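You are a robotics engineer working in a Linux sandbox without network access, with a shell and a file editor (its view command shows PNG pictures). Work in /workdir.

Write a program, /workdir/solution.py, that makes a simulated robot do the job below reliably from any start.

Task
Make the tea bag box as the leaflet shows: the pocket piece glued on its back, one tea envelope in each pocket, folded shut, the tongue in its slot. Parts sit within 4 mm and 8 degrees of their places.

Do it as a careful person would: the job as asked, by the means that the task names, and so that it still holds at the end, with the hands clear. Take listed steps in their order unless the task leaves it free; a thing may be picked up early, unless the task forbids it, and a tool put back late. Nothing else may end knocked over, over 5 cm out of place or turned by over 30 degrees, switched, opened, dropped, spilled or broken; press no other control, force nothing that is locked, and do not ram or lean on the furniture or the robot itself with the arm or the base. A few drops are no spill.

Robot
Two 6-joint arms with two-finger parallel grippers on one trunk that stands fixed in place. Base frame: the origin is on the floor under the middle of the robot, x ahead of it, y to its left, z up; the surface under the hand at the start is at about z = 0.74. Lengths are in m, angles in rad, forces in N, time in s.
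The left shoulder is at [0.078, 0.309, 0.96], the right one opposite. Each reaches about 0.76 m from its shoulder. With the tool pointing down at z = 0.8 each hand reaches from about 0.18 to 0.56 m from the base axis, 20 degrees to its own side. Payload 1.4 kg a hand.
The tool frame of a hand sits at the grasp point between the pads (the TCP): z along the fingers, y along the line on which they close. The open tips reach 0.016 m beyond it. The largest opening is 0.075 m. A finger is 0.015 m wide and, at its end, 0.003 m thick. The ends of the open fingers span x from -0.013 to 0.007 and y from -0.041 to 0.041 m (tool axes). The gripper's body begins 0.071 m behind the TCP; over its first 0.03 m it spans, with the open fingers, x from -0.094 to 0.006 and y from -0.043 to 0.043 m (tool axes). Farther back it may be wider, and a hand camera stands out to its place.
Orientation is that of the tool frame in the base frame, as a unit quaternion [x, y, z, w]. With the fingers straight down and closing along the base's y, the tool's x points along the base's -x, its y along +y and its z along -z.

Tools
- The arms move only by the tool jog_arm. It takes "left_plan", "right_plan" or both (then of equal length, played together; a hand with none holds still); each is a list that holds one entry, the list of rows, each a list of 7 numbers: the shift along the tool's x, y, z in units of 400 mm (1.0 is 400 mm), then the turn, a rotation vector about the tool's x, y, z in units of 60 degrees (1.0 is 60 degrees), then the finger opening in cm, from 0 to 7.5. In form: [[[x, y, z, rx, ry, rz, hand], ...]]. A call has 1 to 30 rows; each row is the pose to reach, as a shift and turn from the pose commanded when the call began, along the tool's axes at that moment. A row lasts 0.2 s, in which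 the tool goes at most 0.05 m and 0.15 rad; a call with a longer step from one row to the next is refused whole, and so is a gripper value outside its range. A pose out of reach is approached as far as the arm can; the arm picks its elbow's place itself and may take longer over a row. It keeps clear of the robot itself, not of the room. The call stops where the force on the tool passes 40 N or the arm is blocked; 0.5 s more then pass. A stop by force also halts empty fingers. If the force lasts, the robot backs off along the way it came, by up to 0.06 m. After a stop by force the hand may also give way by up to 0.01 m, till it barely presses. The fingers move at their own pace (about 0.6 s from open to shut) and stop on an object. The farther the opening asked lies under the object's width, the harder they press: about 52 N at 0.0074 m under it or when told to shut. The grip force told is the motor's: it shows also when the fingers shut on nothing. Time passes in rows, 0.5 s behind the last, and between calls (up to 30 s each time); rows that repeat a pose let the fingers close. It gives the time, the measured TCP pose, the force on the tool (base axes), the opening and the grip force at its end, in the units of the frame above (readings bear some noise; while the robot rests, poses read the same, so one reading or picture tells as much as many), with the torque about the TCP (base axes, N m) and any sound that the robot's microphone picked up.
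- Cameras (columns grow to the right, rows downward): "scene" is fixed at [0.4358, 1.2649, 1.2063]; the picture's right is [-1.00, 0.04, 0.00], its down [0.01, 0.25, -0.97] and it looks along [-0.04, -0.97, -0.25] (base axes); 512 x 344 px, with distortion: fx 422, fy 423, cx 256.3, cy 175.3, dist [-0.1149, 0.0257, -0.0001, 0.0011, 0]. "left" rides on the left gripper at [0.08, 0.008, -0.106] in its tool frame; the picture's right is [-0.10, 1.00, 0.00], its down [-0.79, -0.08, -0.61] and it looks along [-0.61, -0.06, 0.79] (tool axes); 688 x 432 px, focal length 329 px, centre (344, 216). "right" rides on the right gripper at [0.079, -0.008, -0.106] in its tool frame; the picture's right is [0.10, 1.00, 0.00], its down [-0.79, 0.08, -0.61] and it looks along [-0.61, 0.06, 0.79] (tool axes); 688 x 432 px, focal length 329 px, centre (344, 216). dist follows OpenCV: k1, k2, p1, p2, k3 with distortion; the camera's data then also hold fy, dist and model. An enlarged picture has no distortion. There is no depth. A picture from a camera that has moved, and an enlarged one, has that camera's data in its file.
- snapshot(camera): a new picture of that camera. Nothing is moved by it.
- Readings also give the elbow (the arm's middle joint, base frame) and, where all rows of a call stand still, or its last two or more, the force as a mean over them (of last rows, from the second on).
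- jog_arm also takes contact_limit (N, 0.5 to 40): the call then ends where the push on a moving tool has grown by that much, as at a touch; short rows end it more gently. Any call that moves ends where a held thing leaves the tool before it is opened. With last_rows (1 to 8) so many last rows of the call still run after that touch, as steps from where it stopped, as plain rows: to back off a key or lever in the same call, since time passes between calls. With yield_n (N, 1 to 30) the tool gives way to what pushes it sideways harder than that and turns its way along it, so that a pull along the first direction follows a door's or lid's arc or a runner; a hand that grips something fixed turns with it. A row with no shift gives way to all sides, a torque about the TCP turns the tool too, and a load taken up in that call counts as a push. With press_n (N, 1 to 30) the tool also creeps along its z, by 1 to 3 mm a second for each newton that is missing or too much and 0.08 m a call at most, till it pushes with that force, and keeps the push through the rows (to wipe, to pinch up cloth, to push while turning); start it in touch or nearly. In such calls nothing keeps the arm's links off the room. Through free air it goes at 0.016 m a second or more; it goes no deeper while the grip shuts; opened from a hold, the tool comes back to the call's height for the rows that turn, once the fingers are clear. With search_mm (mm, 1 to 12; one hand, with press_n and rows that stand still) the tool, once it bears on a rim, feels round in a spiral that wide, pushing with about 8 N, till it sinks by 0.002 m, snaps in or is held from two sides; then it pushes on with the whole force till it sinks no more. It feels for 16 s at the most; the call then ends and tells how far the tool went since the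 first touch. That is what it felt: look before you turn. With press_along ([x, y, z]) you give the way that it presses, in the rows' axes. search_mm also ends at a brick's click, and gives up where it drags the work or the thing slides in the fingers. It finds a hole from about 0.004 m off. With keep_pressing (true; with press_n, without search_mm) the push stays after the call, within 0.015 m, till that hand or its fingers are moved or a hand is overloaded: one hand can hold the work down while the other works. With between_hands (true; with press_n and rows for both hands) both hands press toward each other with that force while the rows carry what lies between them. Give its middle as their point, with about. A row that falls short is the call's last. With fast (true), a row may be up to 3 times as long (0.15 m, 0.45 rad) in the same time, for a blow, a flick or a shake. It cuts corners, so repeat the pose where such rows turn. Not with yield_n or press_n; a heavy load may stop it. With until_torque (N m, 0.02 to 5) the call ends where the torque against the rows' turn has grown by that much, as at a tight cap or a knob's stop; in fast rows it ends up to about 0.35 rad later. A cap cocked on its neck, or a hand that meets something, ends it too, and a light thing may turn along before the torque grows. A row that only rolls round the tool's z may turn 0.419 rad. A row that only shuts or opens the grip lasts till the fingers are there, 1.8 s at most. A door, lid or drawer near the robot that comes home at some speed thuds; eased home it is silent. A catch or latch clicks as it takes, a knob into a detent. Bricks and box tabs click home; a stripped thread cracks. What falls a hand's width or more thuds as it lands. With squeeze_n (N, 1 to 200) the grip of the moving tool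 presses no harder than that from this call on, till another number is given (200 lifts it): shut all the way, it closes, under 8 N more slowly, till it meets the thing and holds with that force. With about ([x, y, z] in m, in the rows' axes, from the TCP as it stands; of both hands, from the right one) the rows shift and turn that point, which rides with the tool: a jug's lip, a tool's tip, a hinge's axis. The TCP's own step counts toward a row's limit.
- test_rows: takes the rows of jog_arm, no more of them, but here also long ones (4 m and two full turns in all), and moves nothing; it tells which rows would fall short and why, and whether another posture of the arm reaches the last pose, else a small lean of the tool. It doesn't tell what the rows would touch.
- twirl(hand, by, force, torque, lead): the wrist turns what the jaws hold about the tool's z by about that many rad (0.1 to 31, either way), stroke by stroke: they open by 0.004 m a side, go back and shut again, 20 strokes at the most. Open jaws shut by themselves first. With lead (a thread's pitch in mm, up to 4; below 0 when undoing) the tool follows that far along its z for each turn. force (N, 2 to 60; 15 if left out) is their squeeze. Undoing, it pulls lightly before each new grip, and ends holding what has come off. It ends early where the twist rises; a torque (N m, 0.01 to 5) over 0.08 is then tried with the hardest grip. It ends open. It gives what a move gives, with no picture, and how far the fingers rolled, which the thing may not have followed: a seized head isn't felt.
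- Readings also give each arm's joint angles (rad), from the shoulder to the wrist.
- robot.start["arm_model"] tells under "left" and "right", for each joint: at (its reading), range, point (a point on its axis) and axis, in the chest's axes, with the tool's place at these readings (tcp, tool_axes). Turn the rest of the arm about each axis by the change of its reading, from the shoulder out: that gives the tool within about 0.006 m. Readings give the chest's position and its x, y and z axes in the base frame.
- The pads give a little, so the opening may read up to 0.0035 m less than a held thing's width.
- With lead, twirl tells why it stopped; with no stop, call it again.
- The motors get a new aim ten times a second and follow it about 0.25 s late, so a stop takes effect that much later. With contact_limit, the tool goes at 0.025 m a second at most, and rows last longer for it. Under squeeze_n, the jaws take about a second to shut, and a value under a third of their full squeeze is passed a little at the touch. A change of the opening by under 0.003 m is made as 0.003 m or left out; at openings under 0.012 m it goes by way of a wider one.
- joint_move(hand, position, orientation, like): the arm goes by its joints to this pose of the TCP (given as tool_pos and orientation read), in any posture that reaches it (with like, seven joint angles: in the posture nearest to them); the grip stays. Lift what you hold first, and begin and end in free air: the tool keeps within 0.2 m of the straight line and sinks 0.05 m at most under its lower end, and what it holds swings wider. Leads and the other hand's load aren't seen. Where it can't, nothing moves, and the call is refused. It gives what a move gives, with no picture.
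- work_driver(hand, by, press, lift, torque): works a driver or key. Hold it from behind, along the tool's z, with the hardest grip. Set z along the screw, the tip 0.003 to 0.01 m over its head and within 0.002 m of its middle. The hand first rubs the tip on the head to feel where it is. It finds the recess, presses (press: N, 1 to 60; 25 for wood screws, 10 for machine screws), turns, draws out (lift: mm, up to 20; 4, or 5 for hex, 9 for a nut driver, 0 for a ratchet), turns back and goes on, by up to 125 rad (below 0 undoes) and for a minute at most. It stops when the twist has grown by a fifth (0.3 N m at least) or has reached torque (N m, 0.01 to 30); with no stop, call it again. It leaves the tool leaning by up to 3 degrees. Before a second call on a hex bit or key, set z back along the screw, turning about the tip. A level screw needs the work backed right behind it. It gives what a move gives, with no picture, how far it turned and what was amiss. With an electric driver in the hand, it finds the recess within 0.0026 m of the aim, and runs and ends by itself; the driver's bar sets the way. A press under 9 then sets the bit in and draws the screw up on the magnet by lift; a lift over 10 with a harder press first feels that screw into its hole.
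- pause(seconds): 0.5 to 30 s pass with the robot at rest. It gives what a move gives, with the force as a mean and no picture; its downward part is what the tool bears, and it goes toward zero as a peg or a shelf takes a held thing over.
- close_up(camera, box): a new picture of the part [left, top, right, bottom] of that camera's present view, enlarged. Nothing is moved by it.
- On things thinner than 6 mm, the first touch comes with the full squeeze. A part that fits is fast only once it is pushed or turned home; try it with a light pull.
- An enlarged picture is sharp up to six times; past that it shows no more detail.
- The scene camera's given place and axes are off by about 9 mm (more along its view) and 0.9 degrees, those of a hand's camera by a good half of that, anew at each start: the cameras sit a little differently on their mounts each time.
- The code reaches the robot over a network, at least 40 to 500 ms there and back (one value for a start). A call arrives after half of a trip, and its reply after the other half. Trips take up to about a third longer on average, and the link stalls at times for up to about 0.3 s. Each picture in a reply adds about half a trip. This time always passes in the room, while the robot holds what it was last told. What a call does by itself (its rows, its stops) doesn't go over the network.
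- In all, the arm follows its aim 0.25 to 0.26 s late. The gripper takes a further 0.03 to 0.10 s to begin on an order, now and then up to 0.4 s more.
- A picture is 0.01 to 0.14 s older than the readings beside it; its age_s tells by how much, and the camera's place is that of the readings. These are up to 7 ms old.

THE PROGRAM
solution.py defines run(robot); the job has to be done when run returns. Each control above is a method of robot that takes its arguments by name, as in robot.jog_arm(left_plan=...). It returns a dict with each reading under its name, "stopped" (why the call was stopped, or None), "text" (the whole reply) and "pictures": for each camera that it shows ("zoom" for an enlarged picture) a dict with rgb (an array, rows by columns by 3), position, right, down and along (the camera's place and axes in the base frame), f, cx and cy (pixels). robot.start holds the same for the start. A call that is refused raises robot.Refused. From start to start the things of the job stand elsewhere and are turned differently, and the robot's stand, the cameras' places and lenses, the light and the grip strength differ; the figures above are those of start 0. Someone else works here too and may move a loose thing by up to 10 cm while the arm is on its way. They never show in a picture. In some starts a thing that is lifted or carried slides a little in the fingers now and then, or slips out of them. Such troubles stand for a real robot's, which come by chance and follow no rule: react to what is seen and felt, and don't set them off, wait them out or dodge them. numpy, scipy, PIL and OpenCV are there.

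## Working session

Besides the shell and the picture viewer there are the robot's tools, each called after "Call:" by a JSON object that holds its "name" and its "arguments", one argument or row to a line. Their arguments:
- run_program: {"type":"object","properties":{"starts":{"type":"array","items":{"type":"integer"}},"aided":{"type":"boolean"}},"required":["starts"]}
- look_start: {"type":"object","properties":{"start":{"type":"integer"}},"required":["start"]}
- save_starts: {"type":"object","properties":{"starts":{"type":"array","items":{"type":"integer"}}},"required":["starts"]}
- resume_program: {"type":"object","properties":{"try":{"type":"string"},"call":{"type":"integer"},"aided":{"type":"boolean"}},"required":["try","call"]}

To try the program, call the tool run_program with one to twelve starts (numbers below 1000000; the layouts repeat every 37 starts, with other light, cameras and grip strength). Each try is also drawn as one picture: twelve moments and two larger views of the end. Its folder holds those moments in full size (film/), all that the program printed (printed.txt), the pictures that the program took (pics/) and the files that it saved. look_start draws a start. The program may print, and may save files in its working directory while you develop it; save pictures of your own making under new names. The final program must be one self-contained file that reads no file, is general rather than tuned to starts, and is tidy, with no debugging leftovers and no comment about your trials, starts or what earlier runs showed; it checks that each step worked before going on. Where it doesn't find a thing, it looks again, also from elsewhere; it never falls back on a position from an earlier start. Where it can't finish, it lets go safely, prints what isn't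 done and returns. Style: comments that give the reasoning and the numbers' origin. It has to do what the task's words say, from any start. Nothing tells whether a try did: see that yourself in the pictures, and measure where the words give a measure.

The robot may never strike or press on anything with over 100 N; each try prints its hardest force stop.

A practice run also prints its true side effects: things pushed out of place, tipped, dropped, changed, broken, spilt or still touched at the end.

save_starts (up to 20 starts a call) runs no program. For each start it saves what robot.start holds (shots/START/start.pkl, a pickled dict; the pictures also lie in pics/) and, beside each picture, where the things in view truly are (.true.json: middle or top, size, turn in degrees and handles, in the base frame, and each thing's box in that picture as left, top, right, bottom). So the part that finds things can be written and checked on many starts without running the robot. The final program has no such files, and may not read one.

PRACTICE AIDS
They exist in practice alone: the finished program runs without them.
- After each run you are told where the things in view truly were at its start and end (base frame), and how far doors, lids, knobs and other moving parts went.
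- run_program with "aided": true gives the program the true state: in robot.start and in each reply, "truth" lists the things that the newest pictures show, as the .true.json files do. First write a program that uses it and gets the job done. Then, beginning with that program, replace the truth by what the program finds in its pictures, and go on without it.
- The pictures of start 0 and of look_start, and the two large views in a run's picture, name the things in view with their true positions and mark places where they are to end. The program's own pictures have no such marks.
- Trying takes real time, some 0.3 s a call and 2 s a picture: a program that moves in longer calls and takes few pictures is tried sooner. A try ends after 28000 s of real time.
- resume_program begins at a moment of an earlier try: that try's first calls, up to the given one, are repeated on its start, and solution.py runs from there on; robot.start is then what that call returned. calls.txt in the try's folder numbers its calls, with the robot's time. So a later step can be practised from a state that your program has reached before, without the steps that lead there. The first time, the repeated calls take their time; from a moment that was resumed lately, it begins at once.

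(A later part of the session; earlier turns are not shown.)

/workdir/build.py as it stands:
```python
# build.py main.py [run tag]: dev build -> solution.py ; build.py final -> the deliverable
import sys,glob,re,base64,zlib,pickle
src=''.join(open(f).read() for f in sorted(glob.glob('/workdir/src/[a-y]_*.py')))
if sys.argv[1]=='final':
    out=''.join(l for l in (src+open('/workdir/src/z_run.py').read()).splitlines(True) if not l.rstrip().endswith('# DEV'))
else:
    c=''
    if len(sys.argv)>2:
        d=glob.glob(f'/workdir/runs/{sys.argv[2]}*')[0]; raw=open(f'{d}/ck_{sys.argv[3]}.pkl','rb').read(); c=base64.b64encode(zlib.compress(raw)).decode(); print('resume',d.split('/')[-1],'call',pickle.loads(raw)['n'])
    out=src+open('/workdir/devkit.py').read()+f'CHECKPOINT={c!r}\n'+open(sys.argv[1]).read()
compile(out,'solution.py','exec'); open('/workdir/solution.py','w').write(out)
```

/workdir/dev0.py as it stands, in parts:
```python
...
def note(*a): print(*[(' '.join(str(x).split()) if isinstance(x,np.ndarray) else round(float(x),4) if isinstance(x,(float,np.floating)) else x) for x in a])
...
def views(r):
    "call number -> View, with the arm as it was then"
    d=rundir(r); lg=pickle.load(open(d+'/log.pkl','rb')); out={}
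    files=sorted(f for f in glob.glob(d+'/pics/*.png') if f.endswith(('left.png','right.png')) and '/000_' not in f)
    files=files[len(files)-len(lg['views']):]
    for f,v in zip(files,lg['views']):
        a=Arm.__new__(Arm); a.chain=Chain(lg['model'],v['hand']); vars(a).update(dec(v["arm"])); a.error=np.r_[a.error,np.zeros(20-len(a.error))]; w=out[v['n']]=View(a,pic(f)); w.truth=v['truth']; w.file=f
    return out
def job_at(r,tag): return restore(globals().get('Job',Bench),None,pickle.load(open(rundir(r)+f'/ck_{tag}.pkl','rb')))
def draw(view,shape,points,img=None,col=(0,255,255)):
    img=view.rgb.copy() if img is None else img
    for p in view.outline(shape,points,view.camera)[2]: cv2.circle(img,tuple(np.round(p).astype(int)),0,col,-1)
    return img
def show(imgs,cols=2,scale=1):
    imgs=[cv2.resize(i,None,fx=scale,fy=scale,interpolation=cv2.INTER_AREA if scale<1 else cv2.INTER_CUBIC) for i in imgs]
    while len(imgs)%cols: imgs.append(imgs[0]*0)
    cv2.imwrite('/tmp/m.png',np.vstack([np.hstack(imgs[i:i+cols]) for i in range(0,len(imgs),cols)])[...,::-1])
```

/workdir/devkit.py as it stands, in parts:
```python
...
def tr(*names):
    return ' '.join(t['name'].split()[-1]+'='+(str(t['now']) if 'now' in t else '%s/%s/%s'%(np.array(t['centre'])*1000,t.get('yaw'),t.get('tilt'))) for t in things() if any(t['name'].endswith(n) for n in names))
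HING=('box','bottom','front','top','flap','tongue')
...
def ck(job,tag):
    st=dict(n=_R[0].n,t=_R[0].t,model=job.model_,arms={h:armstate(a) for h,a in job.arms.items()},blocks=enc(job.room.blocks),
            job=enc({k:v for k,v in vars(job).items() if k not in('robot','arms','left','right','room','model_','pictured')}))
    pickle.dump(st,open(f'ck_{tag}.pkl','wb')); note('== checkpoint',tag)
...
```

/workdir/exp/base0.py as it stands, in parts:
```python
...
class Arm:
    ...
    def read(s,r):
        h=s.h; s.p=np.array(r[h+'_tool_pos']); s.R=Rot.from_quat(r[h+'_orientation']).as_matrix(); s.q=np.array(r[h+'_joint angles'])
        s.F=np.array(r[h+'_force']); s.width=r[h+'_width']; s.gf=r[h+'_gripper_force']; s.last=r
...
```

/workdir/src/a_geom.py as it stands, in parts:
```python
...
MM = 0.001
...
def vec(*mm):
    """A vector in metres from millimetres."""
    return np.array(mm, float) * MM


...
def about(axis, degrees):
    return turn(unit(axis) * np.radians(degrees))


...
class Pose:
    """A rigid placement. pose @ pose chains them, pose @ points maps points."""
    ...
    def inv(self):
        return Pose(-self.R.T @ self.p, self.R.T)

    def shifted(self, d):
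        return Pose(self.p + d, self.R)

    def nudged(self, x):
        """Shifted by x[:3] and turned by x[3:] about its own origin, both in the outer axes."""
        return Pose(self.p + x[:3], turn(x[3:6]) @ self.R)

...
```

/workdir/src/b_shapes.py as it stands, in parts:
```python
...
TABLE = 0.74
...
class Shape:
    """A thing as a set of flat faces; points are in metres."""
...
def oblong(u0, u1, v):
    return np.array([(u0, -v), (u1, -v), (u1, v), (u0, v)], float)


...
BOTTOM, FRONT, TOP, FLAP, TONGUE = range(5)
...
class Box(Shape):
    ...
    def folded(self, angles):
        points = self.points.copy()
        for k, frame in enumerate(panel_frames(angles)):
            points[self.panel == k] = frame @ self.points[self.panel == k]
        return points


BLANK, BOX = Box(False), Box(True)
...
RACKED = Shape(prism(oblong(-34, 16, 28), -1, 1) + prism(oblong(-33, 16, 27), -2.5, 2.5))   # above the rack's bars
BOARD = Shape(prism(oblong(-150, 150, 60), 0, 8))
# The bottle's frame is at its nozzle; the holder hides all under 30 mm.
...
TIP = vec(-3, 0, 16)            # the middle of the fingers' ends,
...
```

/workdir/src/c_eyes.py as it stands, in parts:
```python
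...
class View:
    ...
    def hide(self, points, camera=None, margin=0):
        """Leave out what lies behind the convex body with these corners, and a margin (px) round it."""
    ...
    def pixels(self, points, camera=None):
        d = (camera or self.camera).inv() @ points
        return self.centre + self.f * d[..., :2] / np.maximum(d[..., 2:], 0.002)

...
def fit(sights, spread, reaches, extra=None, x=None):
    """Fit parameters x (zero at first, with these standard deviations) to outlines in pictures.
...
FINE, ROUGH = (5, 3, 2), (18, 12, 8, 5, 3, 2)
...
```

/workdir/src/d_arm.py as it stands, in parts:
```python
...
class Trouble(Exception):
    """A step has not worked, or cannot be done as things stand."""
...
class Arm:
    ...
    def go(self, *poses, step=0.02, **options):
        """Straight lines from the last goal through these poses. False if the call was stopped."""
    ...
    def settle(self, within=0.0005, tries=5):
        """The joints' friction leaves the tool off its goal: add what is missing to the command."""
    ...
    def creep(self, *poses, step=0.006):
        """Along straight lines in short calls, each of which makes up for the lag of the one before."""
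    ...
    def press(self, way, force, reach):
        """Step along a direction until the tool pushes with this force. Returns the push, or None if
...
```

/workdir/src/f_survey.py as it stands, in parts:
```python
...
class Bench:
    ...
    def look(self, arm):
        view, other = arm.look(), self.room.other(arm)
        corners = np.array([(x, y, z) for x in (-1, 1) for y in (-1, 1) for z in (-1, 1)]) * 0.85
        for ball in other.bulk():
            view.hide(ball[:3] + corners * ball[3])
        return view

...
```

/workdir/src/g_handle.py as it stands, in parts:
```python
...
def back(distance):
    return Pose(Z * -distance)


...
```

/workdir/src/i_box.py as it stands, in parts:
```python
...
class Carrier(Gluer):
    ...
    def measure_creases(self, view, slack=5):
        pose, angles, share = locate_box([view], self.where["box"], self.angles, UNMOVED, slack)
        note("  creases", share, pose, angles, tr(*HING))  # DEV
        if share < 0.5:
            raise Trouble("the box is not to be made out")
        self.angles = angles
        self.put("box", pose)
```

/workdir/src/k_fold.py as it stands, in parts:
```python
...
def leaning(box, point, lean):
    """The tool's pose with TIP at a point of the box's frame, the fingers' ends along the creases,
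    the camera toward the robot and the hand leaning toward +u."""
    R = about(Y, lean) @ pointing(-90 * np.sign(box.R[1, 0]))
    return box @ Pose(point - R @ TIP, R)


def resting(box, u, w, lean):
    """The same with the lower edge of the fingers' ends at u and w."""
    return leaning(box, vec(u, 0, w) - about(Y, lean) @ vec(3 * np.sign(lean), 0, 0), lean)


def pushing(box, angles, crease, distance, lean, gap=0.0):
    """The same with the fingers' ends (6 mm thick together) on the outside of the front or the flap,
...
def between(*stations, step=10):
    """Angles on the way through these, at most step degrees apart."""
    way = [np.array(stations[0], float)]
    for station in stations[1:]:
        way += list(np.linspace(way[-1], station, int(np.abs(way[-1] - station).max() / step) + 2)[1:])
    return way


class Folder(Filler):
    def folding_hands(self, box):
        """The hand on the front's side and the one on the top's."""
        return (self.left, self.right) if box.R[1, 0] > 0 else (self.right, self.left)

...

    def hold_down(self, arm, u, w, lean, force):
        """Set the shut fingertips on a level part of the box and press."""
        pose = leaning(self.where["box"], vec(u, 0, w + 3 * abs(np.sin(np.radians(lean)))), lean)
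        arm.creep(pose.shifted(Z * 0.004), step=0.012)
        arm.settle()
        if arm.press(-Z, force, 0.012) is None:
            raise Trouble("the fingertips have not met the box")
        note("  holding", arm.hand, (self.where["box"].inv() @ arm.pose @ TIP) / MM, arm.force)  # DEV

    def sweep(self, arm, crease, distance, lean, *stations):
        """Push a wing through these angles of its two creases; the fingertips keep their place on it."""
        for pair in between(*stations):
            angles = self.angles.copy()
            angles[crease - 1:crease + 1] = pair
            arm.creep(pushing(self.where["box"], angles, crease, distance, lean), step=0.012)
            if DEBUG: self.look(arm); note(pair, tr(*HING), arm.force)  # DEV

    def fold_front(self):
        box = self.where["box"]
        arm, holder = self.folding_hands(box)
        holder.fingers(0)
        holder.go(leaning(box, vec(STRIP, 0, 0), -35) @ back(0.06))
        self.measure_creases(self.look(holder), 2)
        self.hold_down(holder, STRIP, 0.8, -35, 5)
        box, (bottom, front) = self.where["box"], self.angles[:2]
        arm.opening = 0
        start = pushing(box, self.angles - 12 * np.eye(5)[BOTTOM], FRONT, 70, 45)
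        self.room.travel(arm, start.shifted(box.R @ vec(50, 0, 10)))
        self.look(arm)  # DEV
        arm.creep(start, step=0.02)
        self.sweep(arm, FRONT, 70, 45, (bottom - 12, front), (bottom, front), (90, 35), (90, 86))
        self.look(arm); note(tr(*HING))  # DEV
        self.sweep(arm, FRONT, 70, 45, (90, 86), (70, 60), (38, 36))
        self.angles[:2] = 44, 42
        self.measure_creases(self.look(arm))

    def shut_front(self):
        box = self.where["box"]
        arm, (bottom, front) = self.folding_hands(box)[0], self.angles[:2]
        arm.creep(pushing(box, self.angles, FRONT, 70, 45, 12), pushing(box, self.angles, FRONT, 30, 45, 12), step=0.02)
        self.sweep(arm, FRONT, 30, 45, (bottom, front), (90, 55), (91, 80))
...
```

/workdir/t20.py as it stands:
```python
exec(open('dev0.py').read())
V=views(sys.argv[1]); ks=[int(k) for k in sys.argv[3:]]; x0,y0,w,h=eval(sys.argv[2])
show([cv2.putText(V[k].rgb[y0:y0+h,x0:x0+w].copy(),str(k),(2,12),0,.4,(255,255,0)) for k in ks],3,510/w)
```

View /tmp/m.png

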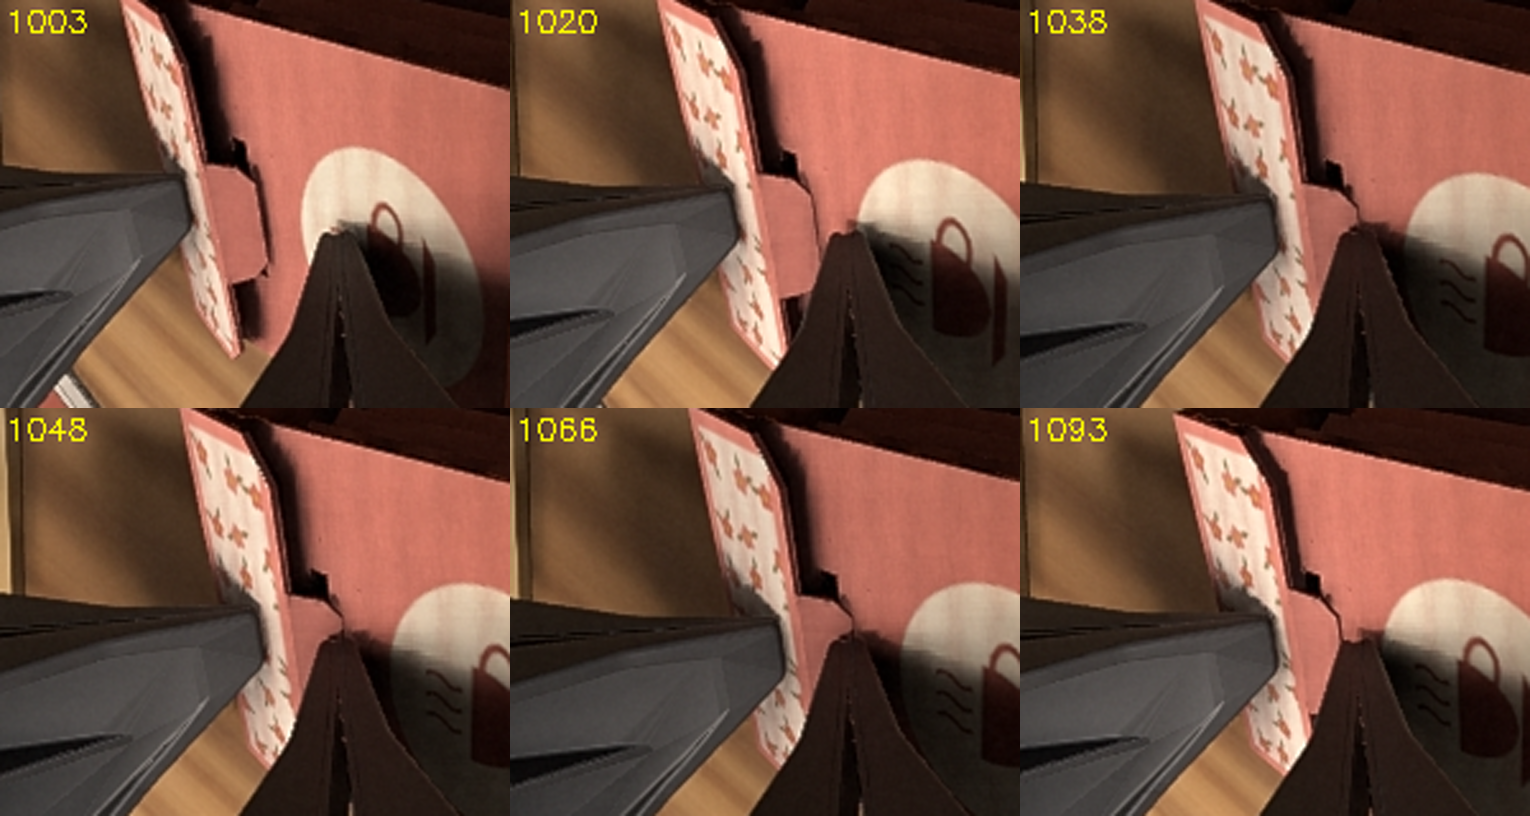

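```bash
cd /workdir
python3 - <<'E'
s=open('src/k_fold.py').read()
a=s.index("    def hold_down"); 
s=s[:a]+'''    def hold_down(self, arm, u, w, lean, force):
        """Set the shut fingertips on a level part of the box and press."""
        pose = resting(self.where["box"], u, w, lean)
        arm.creep(pose.shifted(Z * 0.004), step=0.012)
        arm.settle()
        if arm.press(-Z, force, 0.012) is None:
            raise Trouble("the fingertips have not met the box")
        note("  holding", arm.hand, (arm.pose.p - pose.p) @ self.where["box"].R / MM, arm.force)  # DEV
        return (arm.pose.p - pose.p)[2]

    def sweep(self, arm, crease, distance, *stations):
        """Push a wing through these stations (the angles of its two creases, and the hand's lean)."""
        for *pair, lean in between(*stations):
            angles = self.angles.copy()
            angles[crease - 1:crease + 1] = pair
            arm.creep(pushing(self.where["box"], angles, crease, distance, lean), step=0.012)
            if DEBUG: self.look(arm); note(pair, tr(*HING), arm.force)  # DEV

    def shut_front(self):
        box = self.where["box"]
        (arm, holder), (bottom, front) = self.folding_hands(box), self.angles[:2]
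        arm.creep(pushing(box, self.angles, FRONT, 70, 45, 12), pushing(box, self.angles, FRONT, 22, 45, 12), step=0.02)
        self.sweep(arm, FRONT, 20, (bottom, front, 45), (88, 58, 45), (90, 78, 48))
        self.hold_down(arm, 28, 38, 48, 4)
        self.angles[:2] = 89, 90
        holder.go(holder.goal @ back(0.07), step=0.01)
        self.measure_creases(self.look(holder), 2)

    def fold_top(self):
        box = self.where["box"]
        holder, arm = self.folding_hands(box)
        arm.creep(resting(box, -28, 55, 4), step=0.03)
        self.look(arm)  # DEV
        self.lift = self.hold_down(arm, -28, 38, 4, 2)
        arm.go(resting(box, -28, 55, 4), leaning(box, vec(-140, 0, 40), -45), step=0.015)
        self.measure_creases(self.look(arm), 2)
        box, (top, flap) = self.where["box"], self.angles[TOP:TONGUE]
        start = pushing(box, self.angles, FLAP, 21.5, -45)
        start = start.shifted(Z * max(0, TABLE + 0.003 - (start @ TIP)[2]))
        arm.creep(start.shifted(box.R @ vec(-15, 0, 0)), step=0.012)
        arm.settle()
        arm.creep(start)
        self.sweep(arm, FLAP, 21.5, (top + 5, flap + 1, -45), (30, 5, -45), (90, 6, -45), (93, 15, -45), (92, 64, -24))

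    def tuck(self):
        box = self.where["box"].shifted(Z * self.lift)
        holder, arm = self.folding_hands(box)

        def hook(u, w, lean=4):
            """The rear finger's inner edge at u and w."""
            return leaning(box, vec(u, 0, w) + about(Y, lean) @ vec(7, 0, 0), lean)

        arm.opening = 1.4
        for u, w, lean in ((-24.5, 48.8, -24), (-24.5, 48.3, 4), (-29, 46, 4), (-34, 44, 4), (-38, 42, 4), (-35, 41.7, 4), (-32, 41.5, 4), (-29, 41.3, 2), (-26, 41, 0), (-26, 40, 0), (-26, 39, -4)):
            arm.creep(hook(u, w, lean), step=0.004)
            arm.settle()
            self.look(arm); note(u, w, (arm.pose.p - arm.goal.p) @ box.R / MM, tr(*HING), arm.force, arm.width)  # DEV


DEBUG = False  # DEV
Job = Folder  # DEV
'''
open('src/k_fold.py','w').write(s)
E
cat > m2.py <<'E'
def main(job):
    job.shut_front(); ck(job,'f2')
    job.fold_top(); ck(job,'t1')
    job.tuck(); ck(job,'t2')
    a,b=job.folding_hands(job.where['box'])
    b.go(b.goal.shifted(Z*.03),step=.006); job.look(a); note(tr(*HING))
    a.go(a.goal.shifted(Z*.03),step=.006); job.look(a); note(tr(*HING))
E
python3 build.py m2.py 031 f1
```

```text
resume 031_start0 call 908
```

Call:
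{"name": "resume_program", "arguments": {
  "try": "031_start0",
  "call": 908,
  "aided": true
}}

```text
start 0: the program ran to its end; ended at 1289 s after 183 calls; force stops 0; side effects: cozy front is still touched; picture: runs/036_start0/film.png
truly, at the start (base frame, m): tea bag box middle [0.435, 0.03, 0.741], turned 63.0 degrees; pleated pocket piece middle [0.379, 0.334, 0.792], turned -93.0 degrees; tea envelope middle [0.486, -0.25, 0.782], turned -110.0 degrees; tea envelope middle [0.318, -0.187, 0.782], turned -110.0 degrees; tea envelope middle [0.402, -0.218, 0.782], turned -110.0 degrees; sachet board middle [0.402, -0.218, 0.753], turned -110.0 degrees; tea bag box bottom middle [0.493, 0.001, 0.741], turned to 0.0 degrees (shut 90.0, open 0.0); tea bag box top middle [0.376, 0.06, 0.741], turned to 0.0 degrees (shut 90.0, open 0.0); craft glue middle [0.521, 0.326, 0.814], turned -93.0 degrees; glue board middle [0.436, 0.331, 0.765], turned -93.0 degrees; tea bag box front middle [0.549, -0.028, 0.741], turned to 0.0 degrees (shut 90.0, open 0.0); tea bag box flap middle [0.345, 0.075, 0.741], turned to 0.0 degrees (shut 90.0, open 0.0); tea bag box tongue middle [0.327, 0.084, 0.741], turned to 0.0 degrees (shut 90.0, open 0.0); tea towel middle [0.576, 0.567, 0.761], its own corners [[0.457, 0.638, 0.747], [0.457, 0.482, 0.759], [0.693, 0.496, 0.747], [0.693, 0.637, 0.747]], 32% lying open; linen tray middle [0.575, 0.565, 0.76], turned -90.0 degrees; leaflet middle [0.764, -0.067, 0.873], turned -110.0 degrees
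truly, at the end (base frame, m): tea bag box middle [0.346, 0.053, 0.741], turned -169.0 degrees; pleated pocket piece middle [0.345, 0.054, 0.761], turned -168.0 degrees; tea envelope middle [0.343, 0.063, 0.764], turned -168.0 degrees; tea bag box front middle [0.344, 0.06, 0.79], turned to 80.5 degrees (shut 90.0, open 0.0); tea bag box tongue middle [0.357, -0.004, 0.803], turned to 54.2 degrees (shut 90.0, open 0.0); tea bag box bottom middle [0.336, 0.1, 0.76], turned to 84.4 degrees (shut 90.0, open 0.0); tea bag box flap middle [0.359, -0.012, 0.787], turned to 53.8 degrees (shut 90.0, open 0.0); tea bag box top middle [0.357, -0.004, 0.757], turned to 52.6 degrees (shut 90.0, open 0.0); glue board middle [0.412, 0.328, 0.765], turned -94.0 degrees; sachet board middle [0.402, -0.218, 0.753], turned -110.0 degrees; craft glue middle [0.496, 0.323, 0.814], turned -89.0 degrees; leaflet middle [0.764, -0.067, 0.873], turned -110.0 degrees
truly, parts that move: tea bag box bottom turns from 90 (shut) to 0 (open) degrees: 0 at the start, 0 to 88.8 on the way, 84.4 at the end; tea bag box top turns from 90 (shut) to 0 (open) degrees: 0 at the start, 0 to 94 on the way, 52.6 at the end; tea bag box front turns from 90 (shut) to 0 (open) degrees: 0 at the start, 0 to 92.7 on the way, 80.5 at the end; tea bag box flap turns from 90 (shut) to 0 (open) degrees: 0 at the start, 0 to 92.2 on the way, 53.8 at the end; tea bag box tongue turns from 90 (shut) to 0 (open) degrees: 0 at the start, 0 to 66.9 on the way, 54.2 at the end
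```

```bash
cd /workdir && ./o
```

```text
/workdir/runs/036_start0
#932 t1134   holding left [-3.49 0.45 -2.51] [-1.2 3.2 6.6]
#935 t1138   creases 0.917 ([349.8  59.5 741.5] mm, [ -0.6  -0.2 101.9] deg) [89.17 90.58 7.66 4.27 56.24] box=[348.  55. 741.]/-168.0/0 front=90.5 bottom=88.7 tongue=59.7 flap=1.0 top=10.4
#935 t1138 == checkpoint f2
#951 t1154   holding right [ 0.09 -0.92 0.93] [1.8 2.3 2.8]
#955 t1159   creases 0.9167 ([348.6  60.  740.1] mm, [ -0.6  -0.1 102. ] deg) [88.55 90.83 7.56 3.62 56.25] box=[347.  54. 741.]/-168.0/0 front=90.5 bottom=88.7 tongue=59.7 flap=1.0 top=10.4
#982 t1188 == checkpoint t1
#992 t1197 -24.5 48.8 [ 1.06 -0.18 0.37] box=[347.  54. 741.]/-168.0/0 tongue=59.6 flap=67.4 front=90.6 bottom=88.6 top=92.0 [ 1.7 -0.1 0. ] 0.014
#1008 t1211 -24.5 48.3 [ 0. 0.22 -0.05] box=[347.  54. 741.]/-168.0/0 tongue=59.6 flap=68.0 front=90.6 bottom=88.6 top=91.8 [-2.2 -3.2 0.4] 0.014
#1015 t1218 -29 46 [0.05 0.25 0.23] box=[347.  54. 741.]/-168.0/0 tongue=59.6 flap=73.6 front=90.6 bottom=88.6 top=91.0 [-1. -0.6 1.2] 0.014
#1024 t1226 -34 44 [-0.2 0.75 -0.17] box=[347.  54. 741.]/-168.0/0 tongue=54.0 flap=86.3 front=90.6 bottom=88.6 top=83.1 [-1.4 -1.6 0.1] 0.014
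#1033 t1234 -38 42 [0.59 0.39 0.36] box=[347.  53. 741.]/-168.0/0 tongue=35.1 flap=91.9 front=90.7 bottom=88.6 top=80.9 [1.8 3. 4.4] 0.014
#1041 t1241 -35 41.7 [-0.48 0.4 0.4 ] box=[347.  53. 741.]/-168.0/0 tongue=34.8 flap=91.9 front=90.8 bottom=88.5 top=81.0 [1.3 1.9 5.7] 0.014
#1049 t1248 -32 41.5 [-0.97 0.7 0.2 ] box=[347.  53. 741.]/-168.0/0 tongue=35.2 flap=91.7 front=90.9 bottom=88.3 top=81.3 [-1.3 -3.8 4.3] 0.014
#1058 t1257 -29 41.3 [-1.72 1.39 0.68] box=[347.  53. 741.]/-168.0/0 tongue=35.7 flap=91.2 front=91.3 bottom=88.0 top=82.2 [-1.7 -4.2 3.3] 0.014
#1067 t1265 -26 41 [-3.41 1.41 0.2 ] box=[346.  53. 741.]/-168.0/0 tongue=34.0 flap=91.1 front=91.8 bottom=87.6 top=83.2 [3. 0.4 6.8] 0.014
#1075 t1272 -26 40 [-2.94 2.11 0.73] box=[346.  53. 741.]/-168.0/0 tongue=33.0 flap=90.9 front=92.2 bottom=87.2 top=84.1 [ 3.3 -0.1 8.3] 0.014
#1084 t1280 -26 39 [-2.96 3.27 0.76] box=[346.  53. 741.]/-169.0/0 tongue=31.4 flap=90.7 front=92.7 bottom=86.7 top=84.8 [ 1.5 -3.1 14.1] 0.014
#1084 t1280 == checkpoint t2
#1088 t1285 box=[346.  53. 741.]/-169.0/0 front=92.5 bottom=86.7 tongue=54.2 flap=53.8 top=52.6
#1091 t1288 box=[346.  53. 741.]/-169.0/0 front=80.5 tongue=54.2 bottom=84.4 flap=53.8 top=52.6
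#1091 t1288 end cpu 2.4688
```

```bash
cd /workdir && python3 t20.py 036 260,110,160,130 1008 1015 1024 1033 1058 1084
```

```text
(no output)
```

View /tmp/m.png

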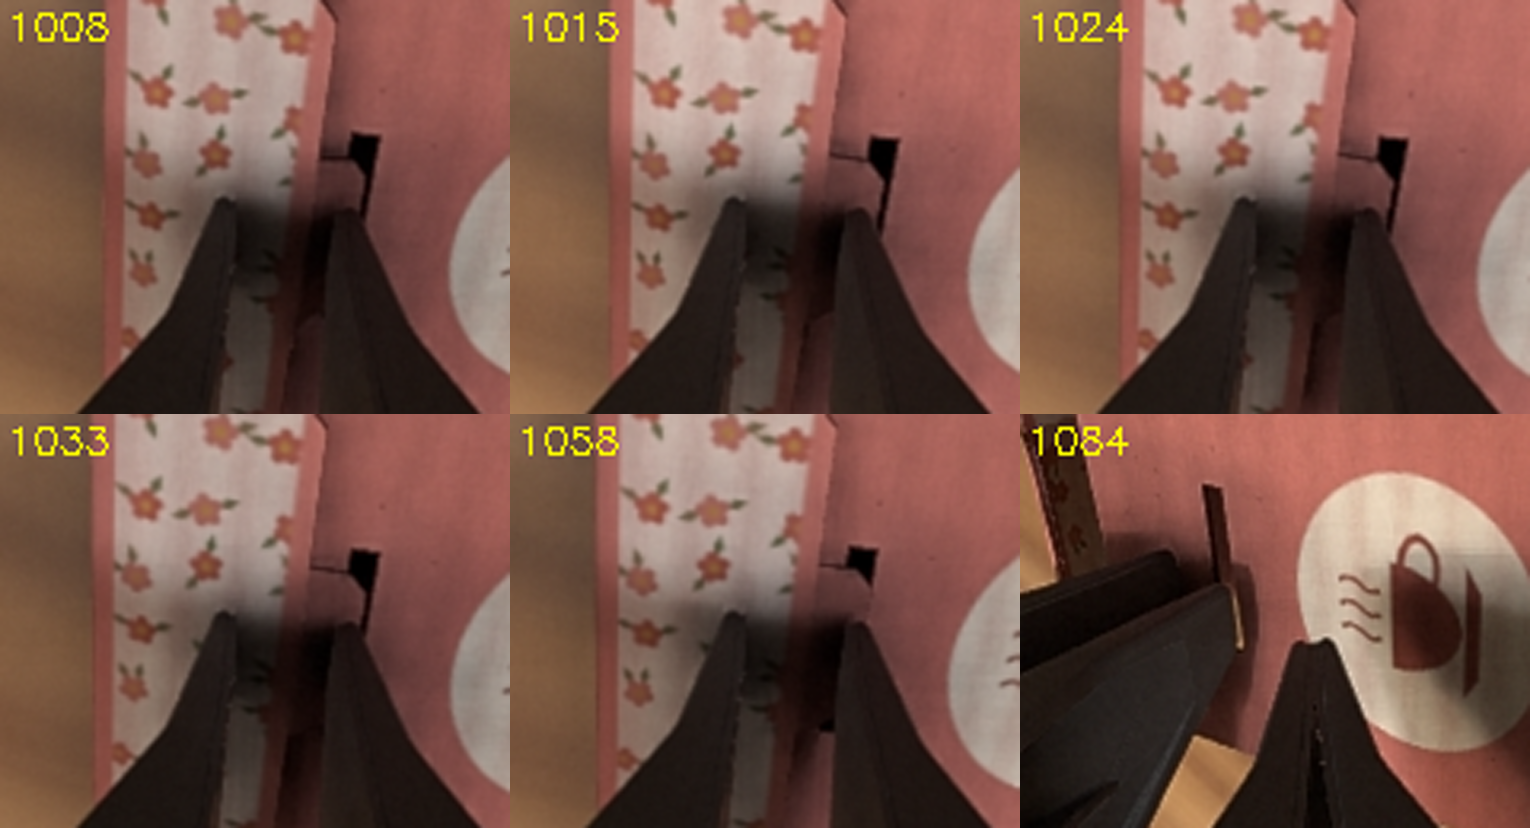

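```bash
cd /workdir && sed -i "s#files=sorted(f for f in glob.glob(d+'/pics/\*.png') if f.endswith(('left.png','right.png')) and '/000_' not in f)#files=sorted((f for f in glob.glob(d+'/pics/*.png') if f.endswith(('left.png','right.png')) and '/000_' not in f),key=lambda f:int(os.path.basename(f).split('_')[0]))#" dev0.py && cat > t21.py <<'E'
exec(open('dev0.py').read())
V=views('036'); print({k:v.file[-16:] for k,v in V.items()})
job=job_at('036','t1'); box=job.where['box']; print(box,job.lift,job.angles)
ks=list(V)
ims=[draw(V[k],BOX,box@BOX.folded(job.angles)) for k in ks[:3]]
# rectified top view of the front from the second picture
v=V[ks[1]]
U,W=np.meshgrid(np.arange(-55,55,.16),np.arange(-43.2,43.2,.2))
P=box@(np.stack([U,W,U*0+38.9],-1)*MM); px=v.pixels(P).astype(np.float32)
ims.append(cv2.remap(v.rgb,px[...,0],px[...,1],cv2.INTER_CUBIC)[:432,:688])
for u in range(-50,55,10): cv2.line(ims[-1],(int((u+55)/.16),0),(int((u+55)/.16),12),(255,255,0),1)
show(ims,2,1)
E
python3 t21.py
```

```text
{935: 'cs/999_right.png', 941: 's/1005_right.png', 955: 's/1019_right.png', 992: 's/1057_right.png', 1008: 's/1073_right.png', 1015: 's/1080_right.png', 1024: 's/1089_right.png', 1033: 's/1098_right.png', 1041: 's/1106_right.png', 1049: 's/1114_right.png', 1058: 's/1123_right.png', 1067: 's/1133_right.png', 1075: 's/1141_right.png', 1084: 's/1150_right.png', 1088: 'cs/1154_left.png', 1091: 'cs/1157_left.png'}
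([348.6  60.  740.1] mm, [ -0.6  -0.1 102. ] deg) 0.0009381004406252558 [88.55 90.83  7.56  3.62 56.25]
```

View /tmp/m.png

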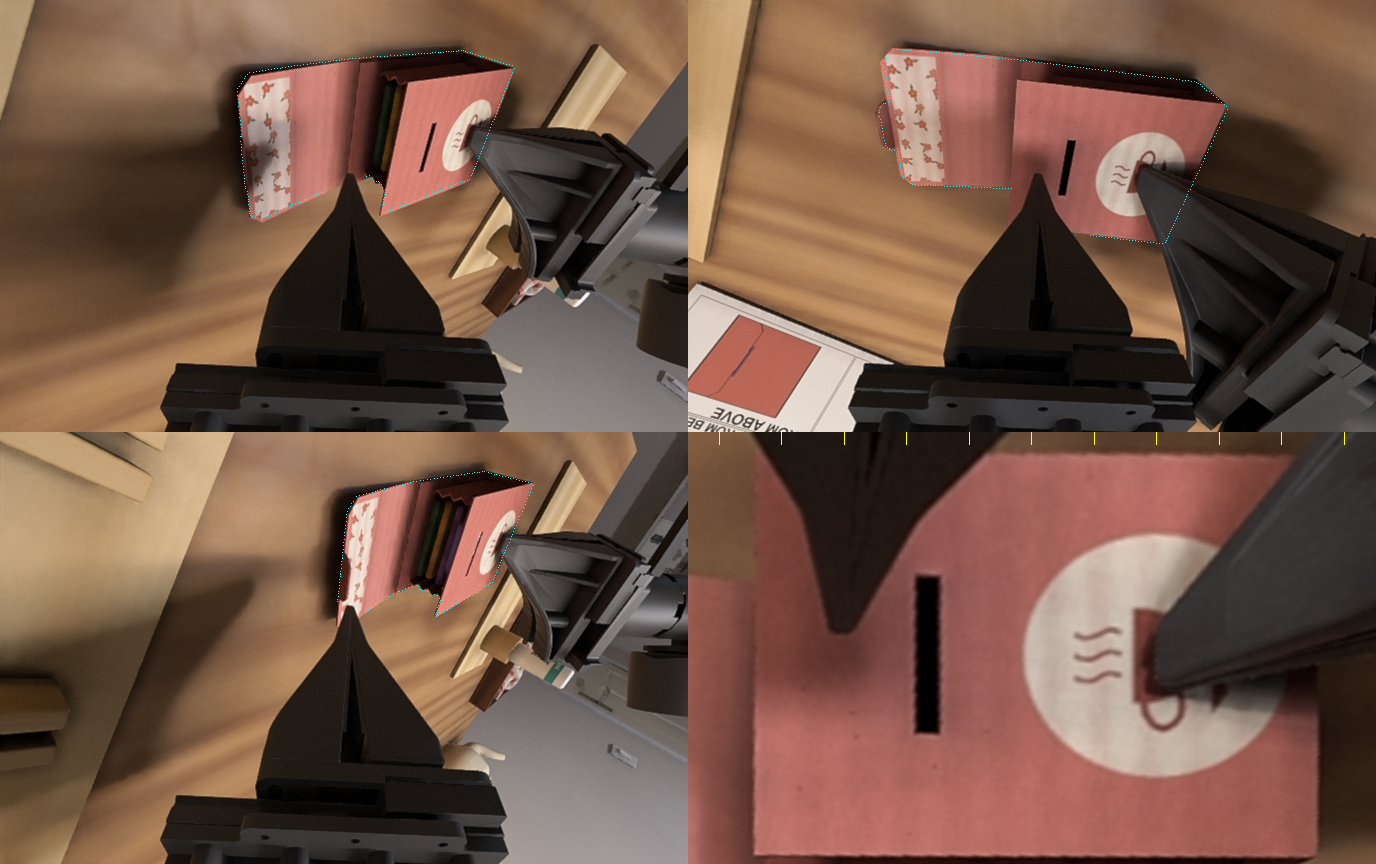

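```bash
cd /workdir && python3 t20.py 036 260,110,160,130 1008 1015 1024 1033 1058 1084
```

```text
(no output)
```

View /tmp/m.png

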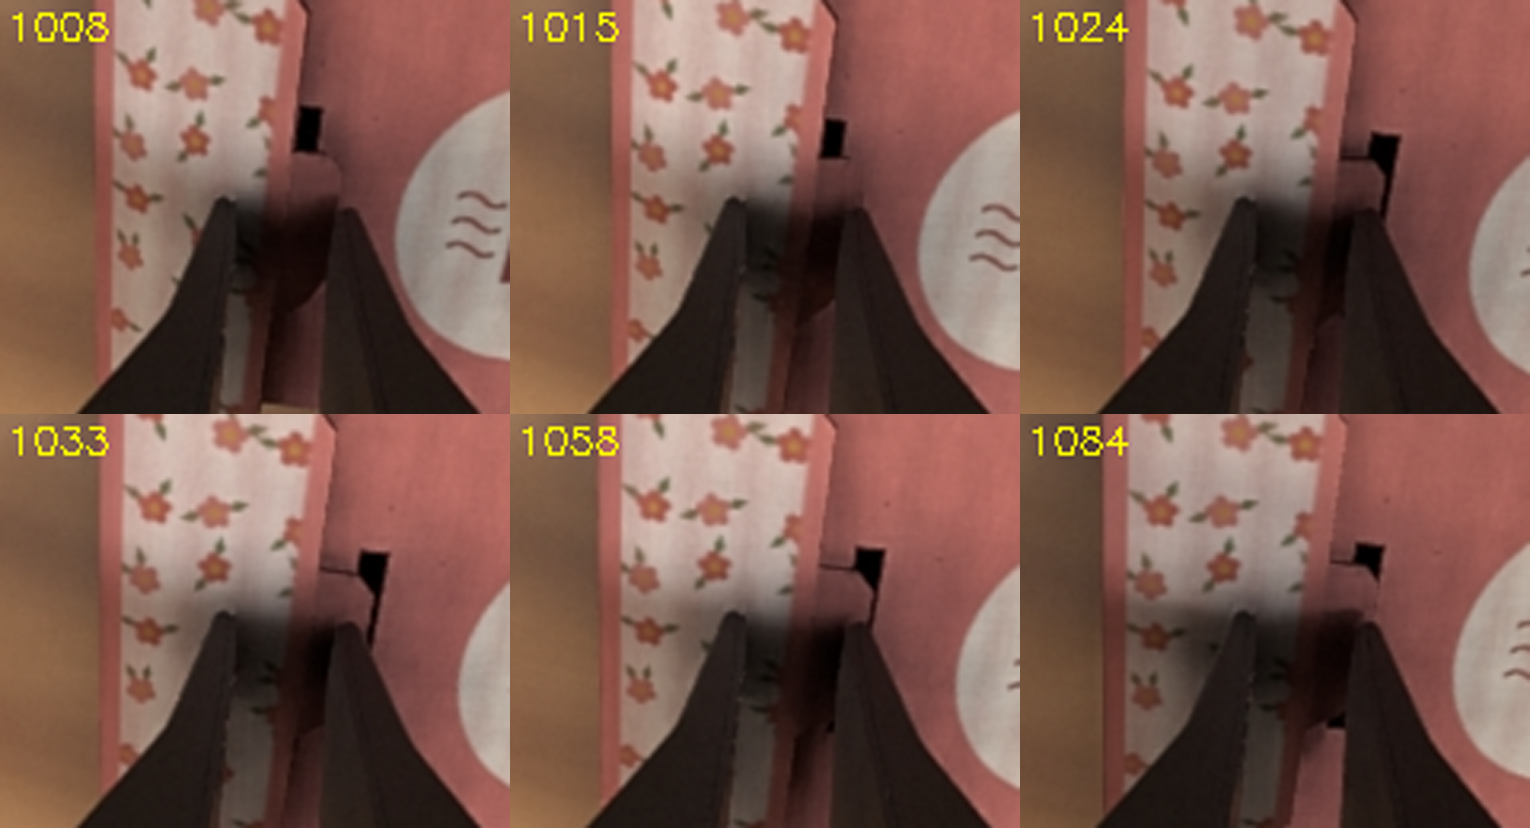

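```bash
cd /workdir && python3 - <<'E'
s=open('src/b_shapes.py').read()
s=s.replace('''BOARD = Shape(''','''# The shut front's marks, from the slot's middle: the slot and the white oval that is printed beyond it.
SLIT = Shape([np.c_[oblong(-2, 2, 15.5), np.zeros(4)]])
OVAL = Shape([[(36.6 + 21.2 * np.cos(a), 24.2 * np.sin(a), 0) for a in np.radians(range(0, 360, 10))]])
BOARD = Shape(''')
open('src/b_shapes.py','w').write(s)
s=open('src/k_fold.py').read()
a=s.index("    def fold_top"); 
s=s[:a]+'''    def sight_slot(self, view, spread):
        slot = self.slot
        sights = [(view, shape, colour, lambda x, shape=shape, camera=view.camera: (slot.nudged(x) @ shape.points, camera))
                  for shape, colour in ((SLIT, "dark"), (OVAL, "white"))]
        x, shares = fit(sights, spread, ROUGH)
        note("  slot", shares, x[:3] @ slot.R / MM, np.degrees(x[5]))  # DEV
        if shares.max() < 0.5:
            raise Trouble("the slot is not to be made out")
        self.slot = slot.nudged(x)

    def feel_front(self):
        box = self.where["box"]
        arm = self.folding_hands(box)[1]
        self.slot = Pose(box @ vec(-15, 0, 38.5), about(Z, box.yaw))
        arm.creep(resting(self.slot, -12, 12, 0), step=0.03)
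        self.sight_slot(self.look(arm), (0.01, 0.01, 0.002, 1e-4, 1e-4, 0.03))
        arm.creep(resting(self.slot, -12, 3, 0))
        arm.settle()
        if arm.press(-Z, 2, 0.012) is None:
            raise Trouble("the fingertips have not met the box")
        note("  front at", self.slot.inv() @ arm.pose @ TIP / MM, arm.force)  # DEV
        self.slot = self.slot.shifted(Z * (arm.pose @ TIP - self.slot.p)[2])
        arm.go(resting(self.slot, -12, 15, 0))

    def fold_top(self):
        box = self.where["box"]
        holder, arm = self.folding_hands(box)
        arm.go(leaning(box, vec(-140, 0, 40), -45), step=0.015)
        self.measure_creases(self.look(arm), 2)
        box, (top, flap) = self.where["box"], self.angles[TOP:TONGUE]
        start = pushing(box, self.angles, FLAP, 21.5, -45)
        start = start.shifted(Z * max(0, TABLE + 0.003 - (start @ TIP)[2]))
        arm.creep(start.shifted(box.R @ vec(-15, 0, 0)), step=0.012)
        arm.settle()
        arm.creep(start)
        self.sweep(arm, FLAP, 21.5, (top + 5, flap + 1, -45), (30, 5, -45), (90, 6, -45), (93, 15, -45), (92, 60, -26))

    def tuck(self):
        holder, arm = self.folding_hands(self.slot)

        def hook(u, w, lean=0):
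            """The rear finger's inner edge at u and w."""
            return leaning(self.slot, vec(u, 0, w) + about(Y, lean) @ vec(7, 0, 0), lean)

        def look():
            view = self.look(arm)
            view.hide(self.slot @ np.array([(u, v, w) for u, v, w in ((-40, 40, 0), (-40, -40, 0), (-3, 40, 10), (-3, -40, 10))]) * MM)
            self.sight_slot(view, (0.003, 0.003, 0.0002, 1e-4, 1e-4, 0.01))

        arm.opening = 1.4
        for u, w, lean in ((-10, 11, -26), (-10, 10, 0), (-15, 8, 0), (-18, 7, 0), (-18, 7, 0), (-17.6, 5.7, 0), (-16.9, 4.6, 0), (-15.7, 3.3, 0), (-14.8, 2, 0), (-14, 1, 0), (-13, 0, 0)):
            arm.creep(hook(u, w, lean), step=0.004)
            arm.settle()
            look(); note(u, w, self.slot.inv() @ arm.pose @ (TIP + vec(0, 0, 0)) / MM - (7, 0, 0), tr(*HING), arm.force)  # DEV


DEBUG = False  # DEV
Job = Folder  # DEV
'''
s=s.replace("""            view.hide(self.slot @ np.array([(u, v, w) for u, v, w in ((-40, 40, 0), (-40, -40, 0), (-3, 40, 10), (-3, -40, 10))]) * MM)
""","""            view.hide(self.slot @ (np.array([(u, v, w) for u in (-9, 7) for v in (-14, 14) for w in (1, 4)]) * MM))
""")
open('src/k_fold.py','w').write(s)
E
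cat > m2.py <<'E'
def main(job):
    job.feel_front()
    job.fold_top(); ck(job,'t1')
    job.tuck(); ck(job,'t2')
    a,b=job.folding_hands(job.where['box'])
    b.go(b.goal.shifted(Z*.03),step=.006); job.look(a); note(tr(*HING))
    a.go(a.goal.shifted(Z*.03),step=.006); job.look(a); note(tr(*HING))
E
python3 build.py m2.py 036 f2
```

```text
resume 036_start0 call 935
```

Call:
{"name": "resume_program", "arguments": {
  "try": "036_start0",
  "call": 935,
  "aided": true
}}

```text
start 0: the program ran to its end; ended at 1266 s after 132 calls; force stops 0; side effects: cozy front is still touched; picture: runs/037_start0/film.png
truly, at the start (base frame, m): tea bag box middle [0.435, 0.03, 0.741], turned 63.0 degrees; pleated pocket piece middle [0.379, 0.334, 0.792], turned -93.0 degrees; tea envelope middle [0.486, -0.25, 0.782], turned -110.0 degrees; tea envelope middle [0.318, -0.187, 0.782], turned -110.0 degrees; tea envelope middle [0.402, -0.218, 0.782], turned -110.0 degrees; sachet board middle [0.402, -0.218, 0.753], turned -110.0 degrees; tea bag box bottom middle [0.493, 0.001, 0.741], turned to 0.0 degrees (shut 90.0, open 0.0); tea bag box top middle [0.376, 0.06, 0.741], turned to 0.0 degrees (shut 90.0, open 0.0); craft glue middle [0.521, 0.326, 0.814], turned -93.0 degrees; glue board middle [0.436, 0.331, 0.765], turned -93.0 degrees; tea bag box front middle [0.549, -0.028, 0.741], turned to 0.0 degrees (shut 90.0, open 0.0); tea bag box flap middle [0.345, 0.075, 0.741], turned to 0.0 degrees (shut 90.0, open 0.0); tea bag box tongue middle [0.327, 0.084, 0.741], turned to 0.0 degrees (shut 90.0, open 0.0); tea towel middle [0.576, 0.567, 0.761], its own corners [[0.457, 0.638, 0.747], [0.457, 0.482, 0.759], [0.693, 0.496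, 0.747], [0.693, 0.637, 0.747]], 32% lying open; linen tray middle [0.575, 0.565, 0.76], turned -90.0 degrees; leaflet middle [0.764, -0.067, 0.873], turned -110.0 degrees
truly, at the end (base frame, m): tea bag box middle [0.344, 0.053, 0.741], turned -169.0 degrees; pleated pocket piece middle [0.344, 0.054, 0.761], turned -169.0 degrees; tea envelope middle [0.342, 0.063, 0.764], turned -169.0 degrees; tea bag box front middle [0.343, 0.062, 0.788], turned to 88.3 degrees (shut 90.0, open 0.0); tea bag box tongue middle [0.355, -0.003, 0.803], turned to 52.7 degrees (shut 90.0, open 0.0); tea bag box flap middle [0.357, -0.012, 0.787], turned to 54.0 degrees (shut 90.0, open 0.0); tea bag box bottom middle [0.335, 0.102, 0.759], turned to 79.3 degrees (shut 90.0, open 0.0); tea bag box top middle [0.355, -0.004, 0.757], turned to 52.7 degrees (shut 90.0, open 0.0); glue board middle [0.412, 0.328, 0.765], turned -94.0 degrees; sachet board middle [0.402, -0.218, 0.753], turned -110.0 degrees; craft glue middle [0.496, 0.323, 0.814], turned -89.0 degrees; leaflet middle [0.764, -0.067, 0.873], turned -110.0 degrees
truly, parts that move: tea bag box bottom turns from 90 (shut) to 0 (open) degrees: 0 at the start, 0 to 88.8 on the way, 79.3 at the end; tea bag box top turns from 90 (shut) to 0 (open) degrees: 0 at the start, 0 to 94 on the way, 52.7 at the end; tea bag box front turns from 90 (shut) to 0 (open) degrees: 0 at the start, 0 to 92.4 on the way, 88.3 at the end; tea bag box flap turns from 90 (shut) to 0 (open) degrees: 0 at the start, 0 to 92.6 on the way, 54 at the end; tea bag box tongue turns from 90 (shut) to 0 (open) degrees: 0 at the start, 0 to 66.9 on the way, 52.7 at the end
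```

```bash
cd /workdir && ./o
```

```text
/workdir/runs/037_start0
#941 t1144   slot [0.97 0.99] [-0.47 2.6 -0.31] 0.0249
#948 t1151   front at [-10.9 -0.57 0.18] [ 0.8 -0.6 4.7]
#952 t1156   creases 0.9251 ([348.5  60.  740.2] mm, [ -0.6  -0.1 102. ] deg) [88.28 91.13 7.58 3.52 56.23] box=[347.  54. 741.]/-168.0/0 front=90.5 bottom=88.7 tongue=59.7 flap=1.0 top=10.4
#976 t1182 == checkpoint t1
#985 t1190   slot [0. 0.94] [0.28 0.81 0.02] 0.1921
#985 t1190 -10 11 [-10.28 0.18 14.47] box=[347.  54. 741.]/-168.0/0 tongue=59.7 flap=63.4 front=90.5 bottom=88.7 top=92.1 [2.6 0.9 0.7]
#1001 t1204   slot [0.12 0.95] [ 0.47 1.09 -0.04] 0.0287
#1001 t1204 -10 10 [-10.52 -1.14 9.71] box=[347.  54. 741.]/-168.0/0 tongue=59.6 flap=64.8 front=90.6 bottom=88.7 top=92.2 [-1.7 -3. 0.3]
#1008 t1211   slot [0. 0.93] [-2.34 -0.76 -0.03] -0.0227
#1008 t1211 -15 8 [-12.59 0.89 8.66] box=[347.  54. 741.]/-168.0/0 tongue=66.9 flap=68.1 front=90.5 bottom=88.7 top=90.9 [-1.1 -2. 0.9]
#1017 t1219   slot [0.12 0.93] [ 0.08 -0.63 0.01] -0.2073
#1017 t1219 -18 7 [-18.15 -0.1 7.88] box=[347.  54. 741.]/-168.0/0 tongue=54.6 flap=79.8 front=90.6 bottom=88.6 top=81.0 [-1.1 -1.7 1.2]
#1022 t1223   slot [0.2 0.93] [ 0.11 0.1 -0.01] -0.0433
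#1022 t1223 -18 7 [-18.22 -0.02 6.89] box=[347.  54. 741.]/-168.0/0 tongue=54.6 flap=82.8 front=90.6 bottom=88.6 top=80.5 [0.4 0.3 0.8]
#1025 t1226   slot [0.2 0.93] [ 0.52 0.4 -0.02] 0.0157
#1025 t1226 -17.6 5.7 [-18.08 -0.14 6.11] box=[347.  54. 741.]/-168.0/0 tongue=54.6 flap=85.1 front=90.6 bottom=88.6 top=80.3 [-2.5 -2. -0.1]
#1030 t1230   slot [0.2 0.89] [ 0.56 -0. 0.05] 0.0309
#1030 t1230 -16.9 4.6 [-17.74 0.28 4.27] box=[347.  54. 741.]/-168.0/0 tongue=41.8 flap=90.4 front=90.6 bottom=88.6 top=80.4 [-1.9 -2.3 0.7]
#1034 t1234   slot [0.16 0.92] [ 0.76 0.92 -0. ] 0.088
#1034 t1234 -15.7 3.3 [-16.47 -1.07 3.35] box=[347.  54. 741.]/-168.0/0 tongue=37.2 flap=91.3 front=90.7 bottom=88.6 top=81.6 [2.2 0.6 3.9]
#1042 t1241   slot [0.28 0.9 ] [ 0.5 1.27 -0.1 ] -0.0857
#1042 t1241 -14.8 2 [-15.99 -1.45 2.33] box=[346.  54. 741.]/-168.0/0 tongue=32.9 flap=92.0 front=91.1 bottom=88.3 top=82.0 [2.6 0.5 7.8]
#1050 t1248   slot [0.28 0.88] [ 0.49 1.75 -0.13] -0.2963
#1050 t1248 -14 1 [-15.33 -1.53 1.65] box=[346.  53. 741.]/-168.0/0 tongue=30.1 flap=92.0 front=91.7 bottom=87.7 top=83.0 [ 1.8 -3.6 11.9]
#1060 t1258   slot [0.2 0.86] [ 0.31 1.91 -0.1 ] -0.3207
#1060 t1258 -13 0 [-15.05 -1.37 0.44] box=[344.  53. 741.]/-169.0/0 tongue=25.0 flap=92.3 front=92.4 bottom=87.1 top=84.0 [ 3.7 -2.4 18.1]
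#1060 t1258 == checkpoint t2
#1064 t1262 box=[344.  53. 741.]/-169.0/0 tongue=43.7 front=92.2 flap=67.9 bottom=87.0 top=82.9
#1067 t1266 box=[344.  53. 741.]/-169.0/0 front=88.3 tongue=52.7 flap=54.0 bottom=79.3 top=52.7
#1067 t1266 end cpu 2.1886
```

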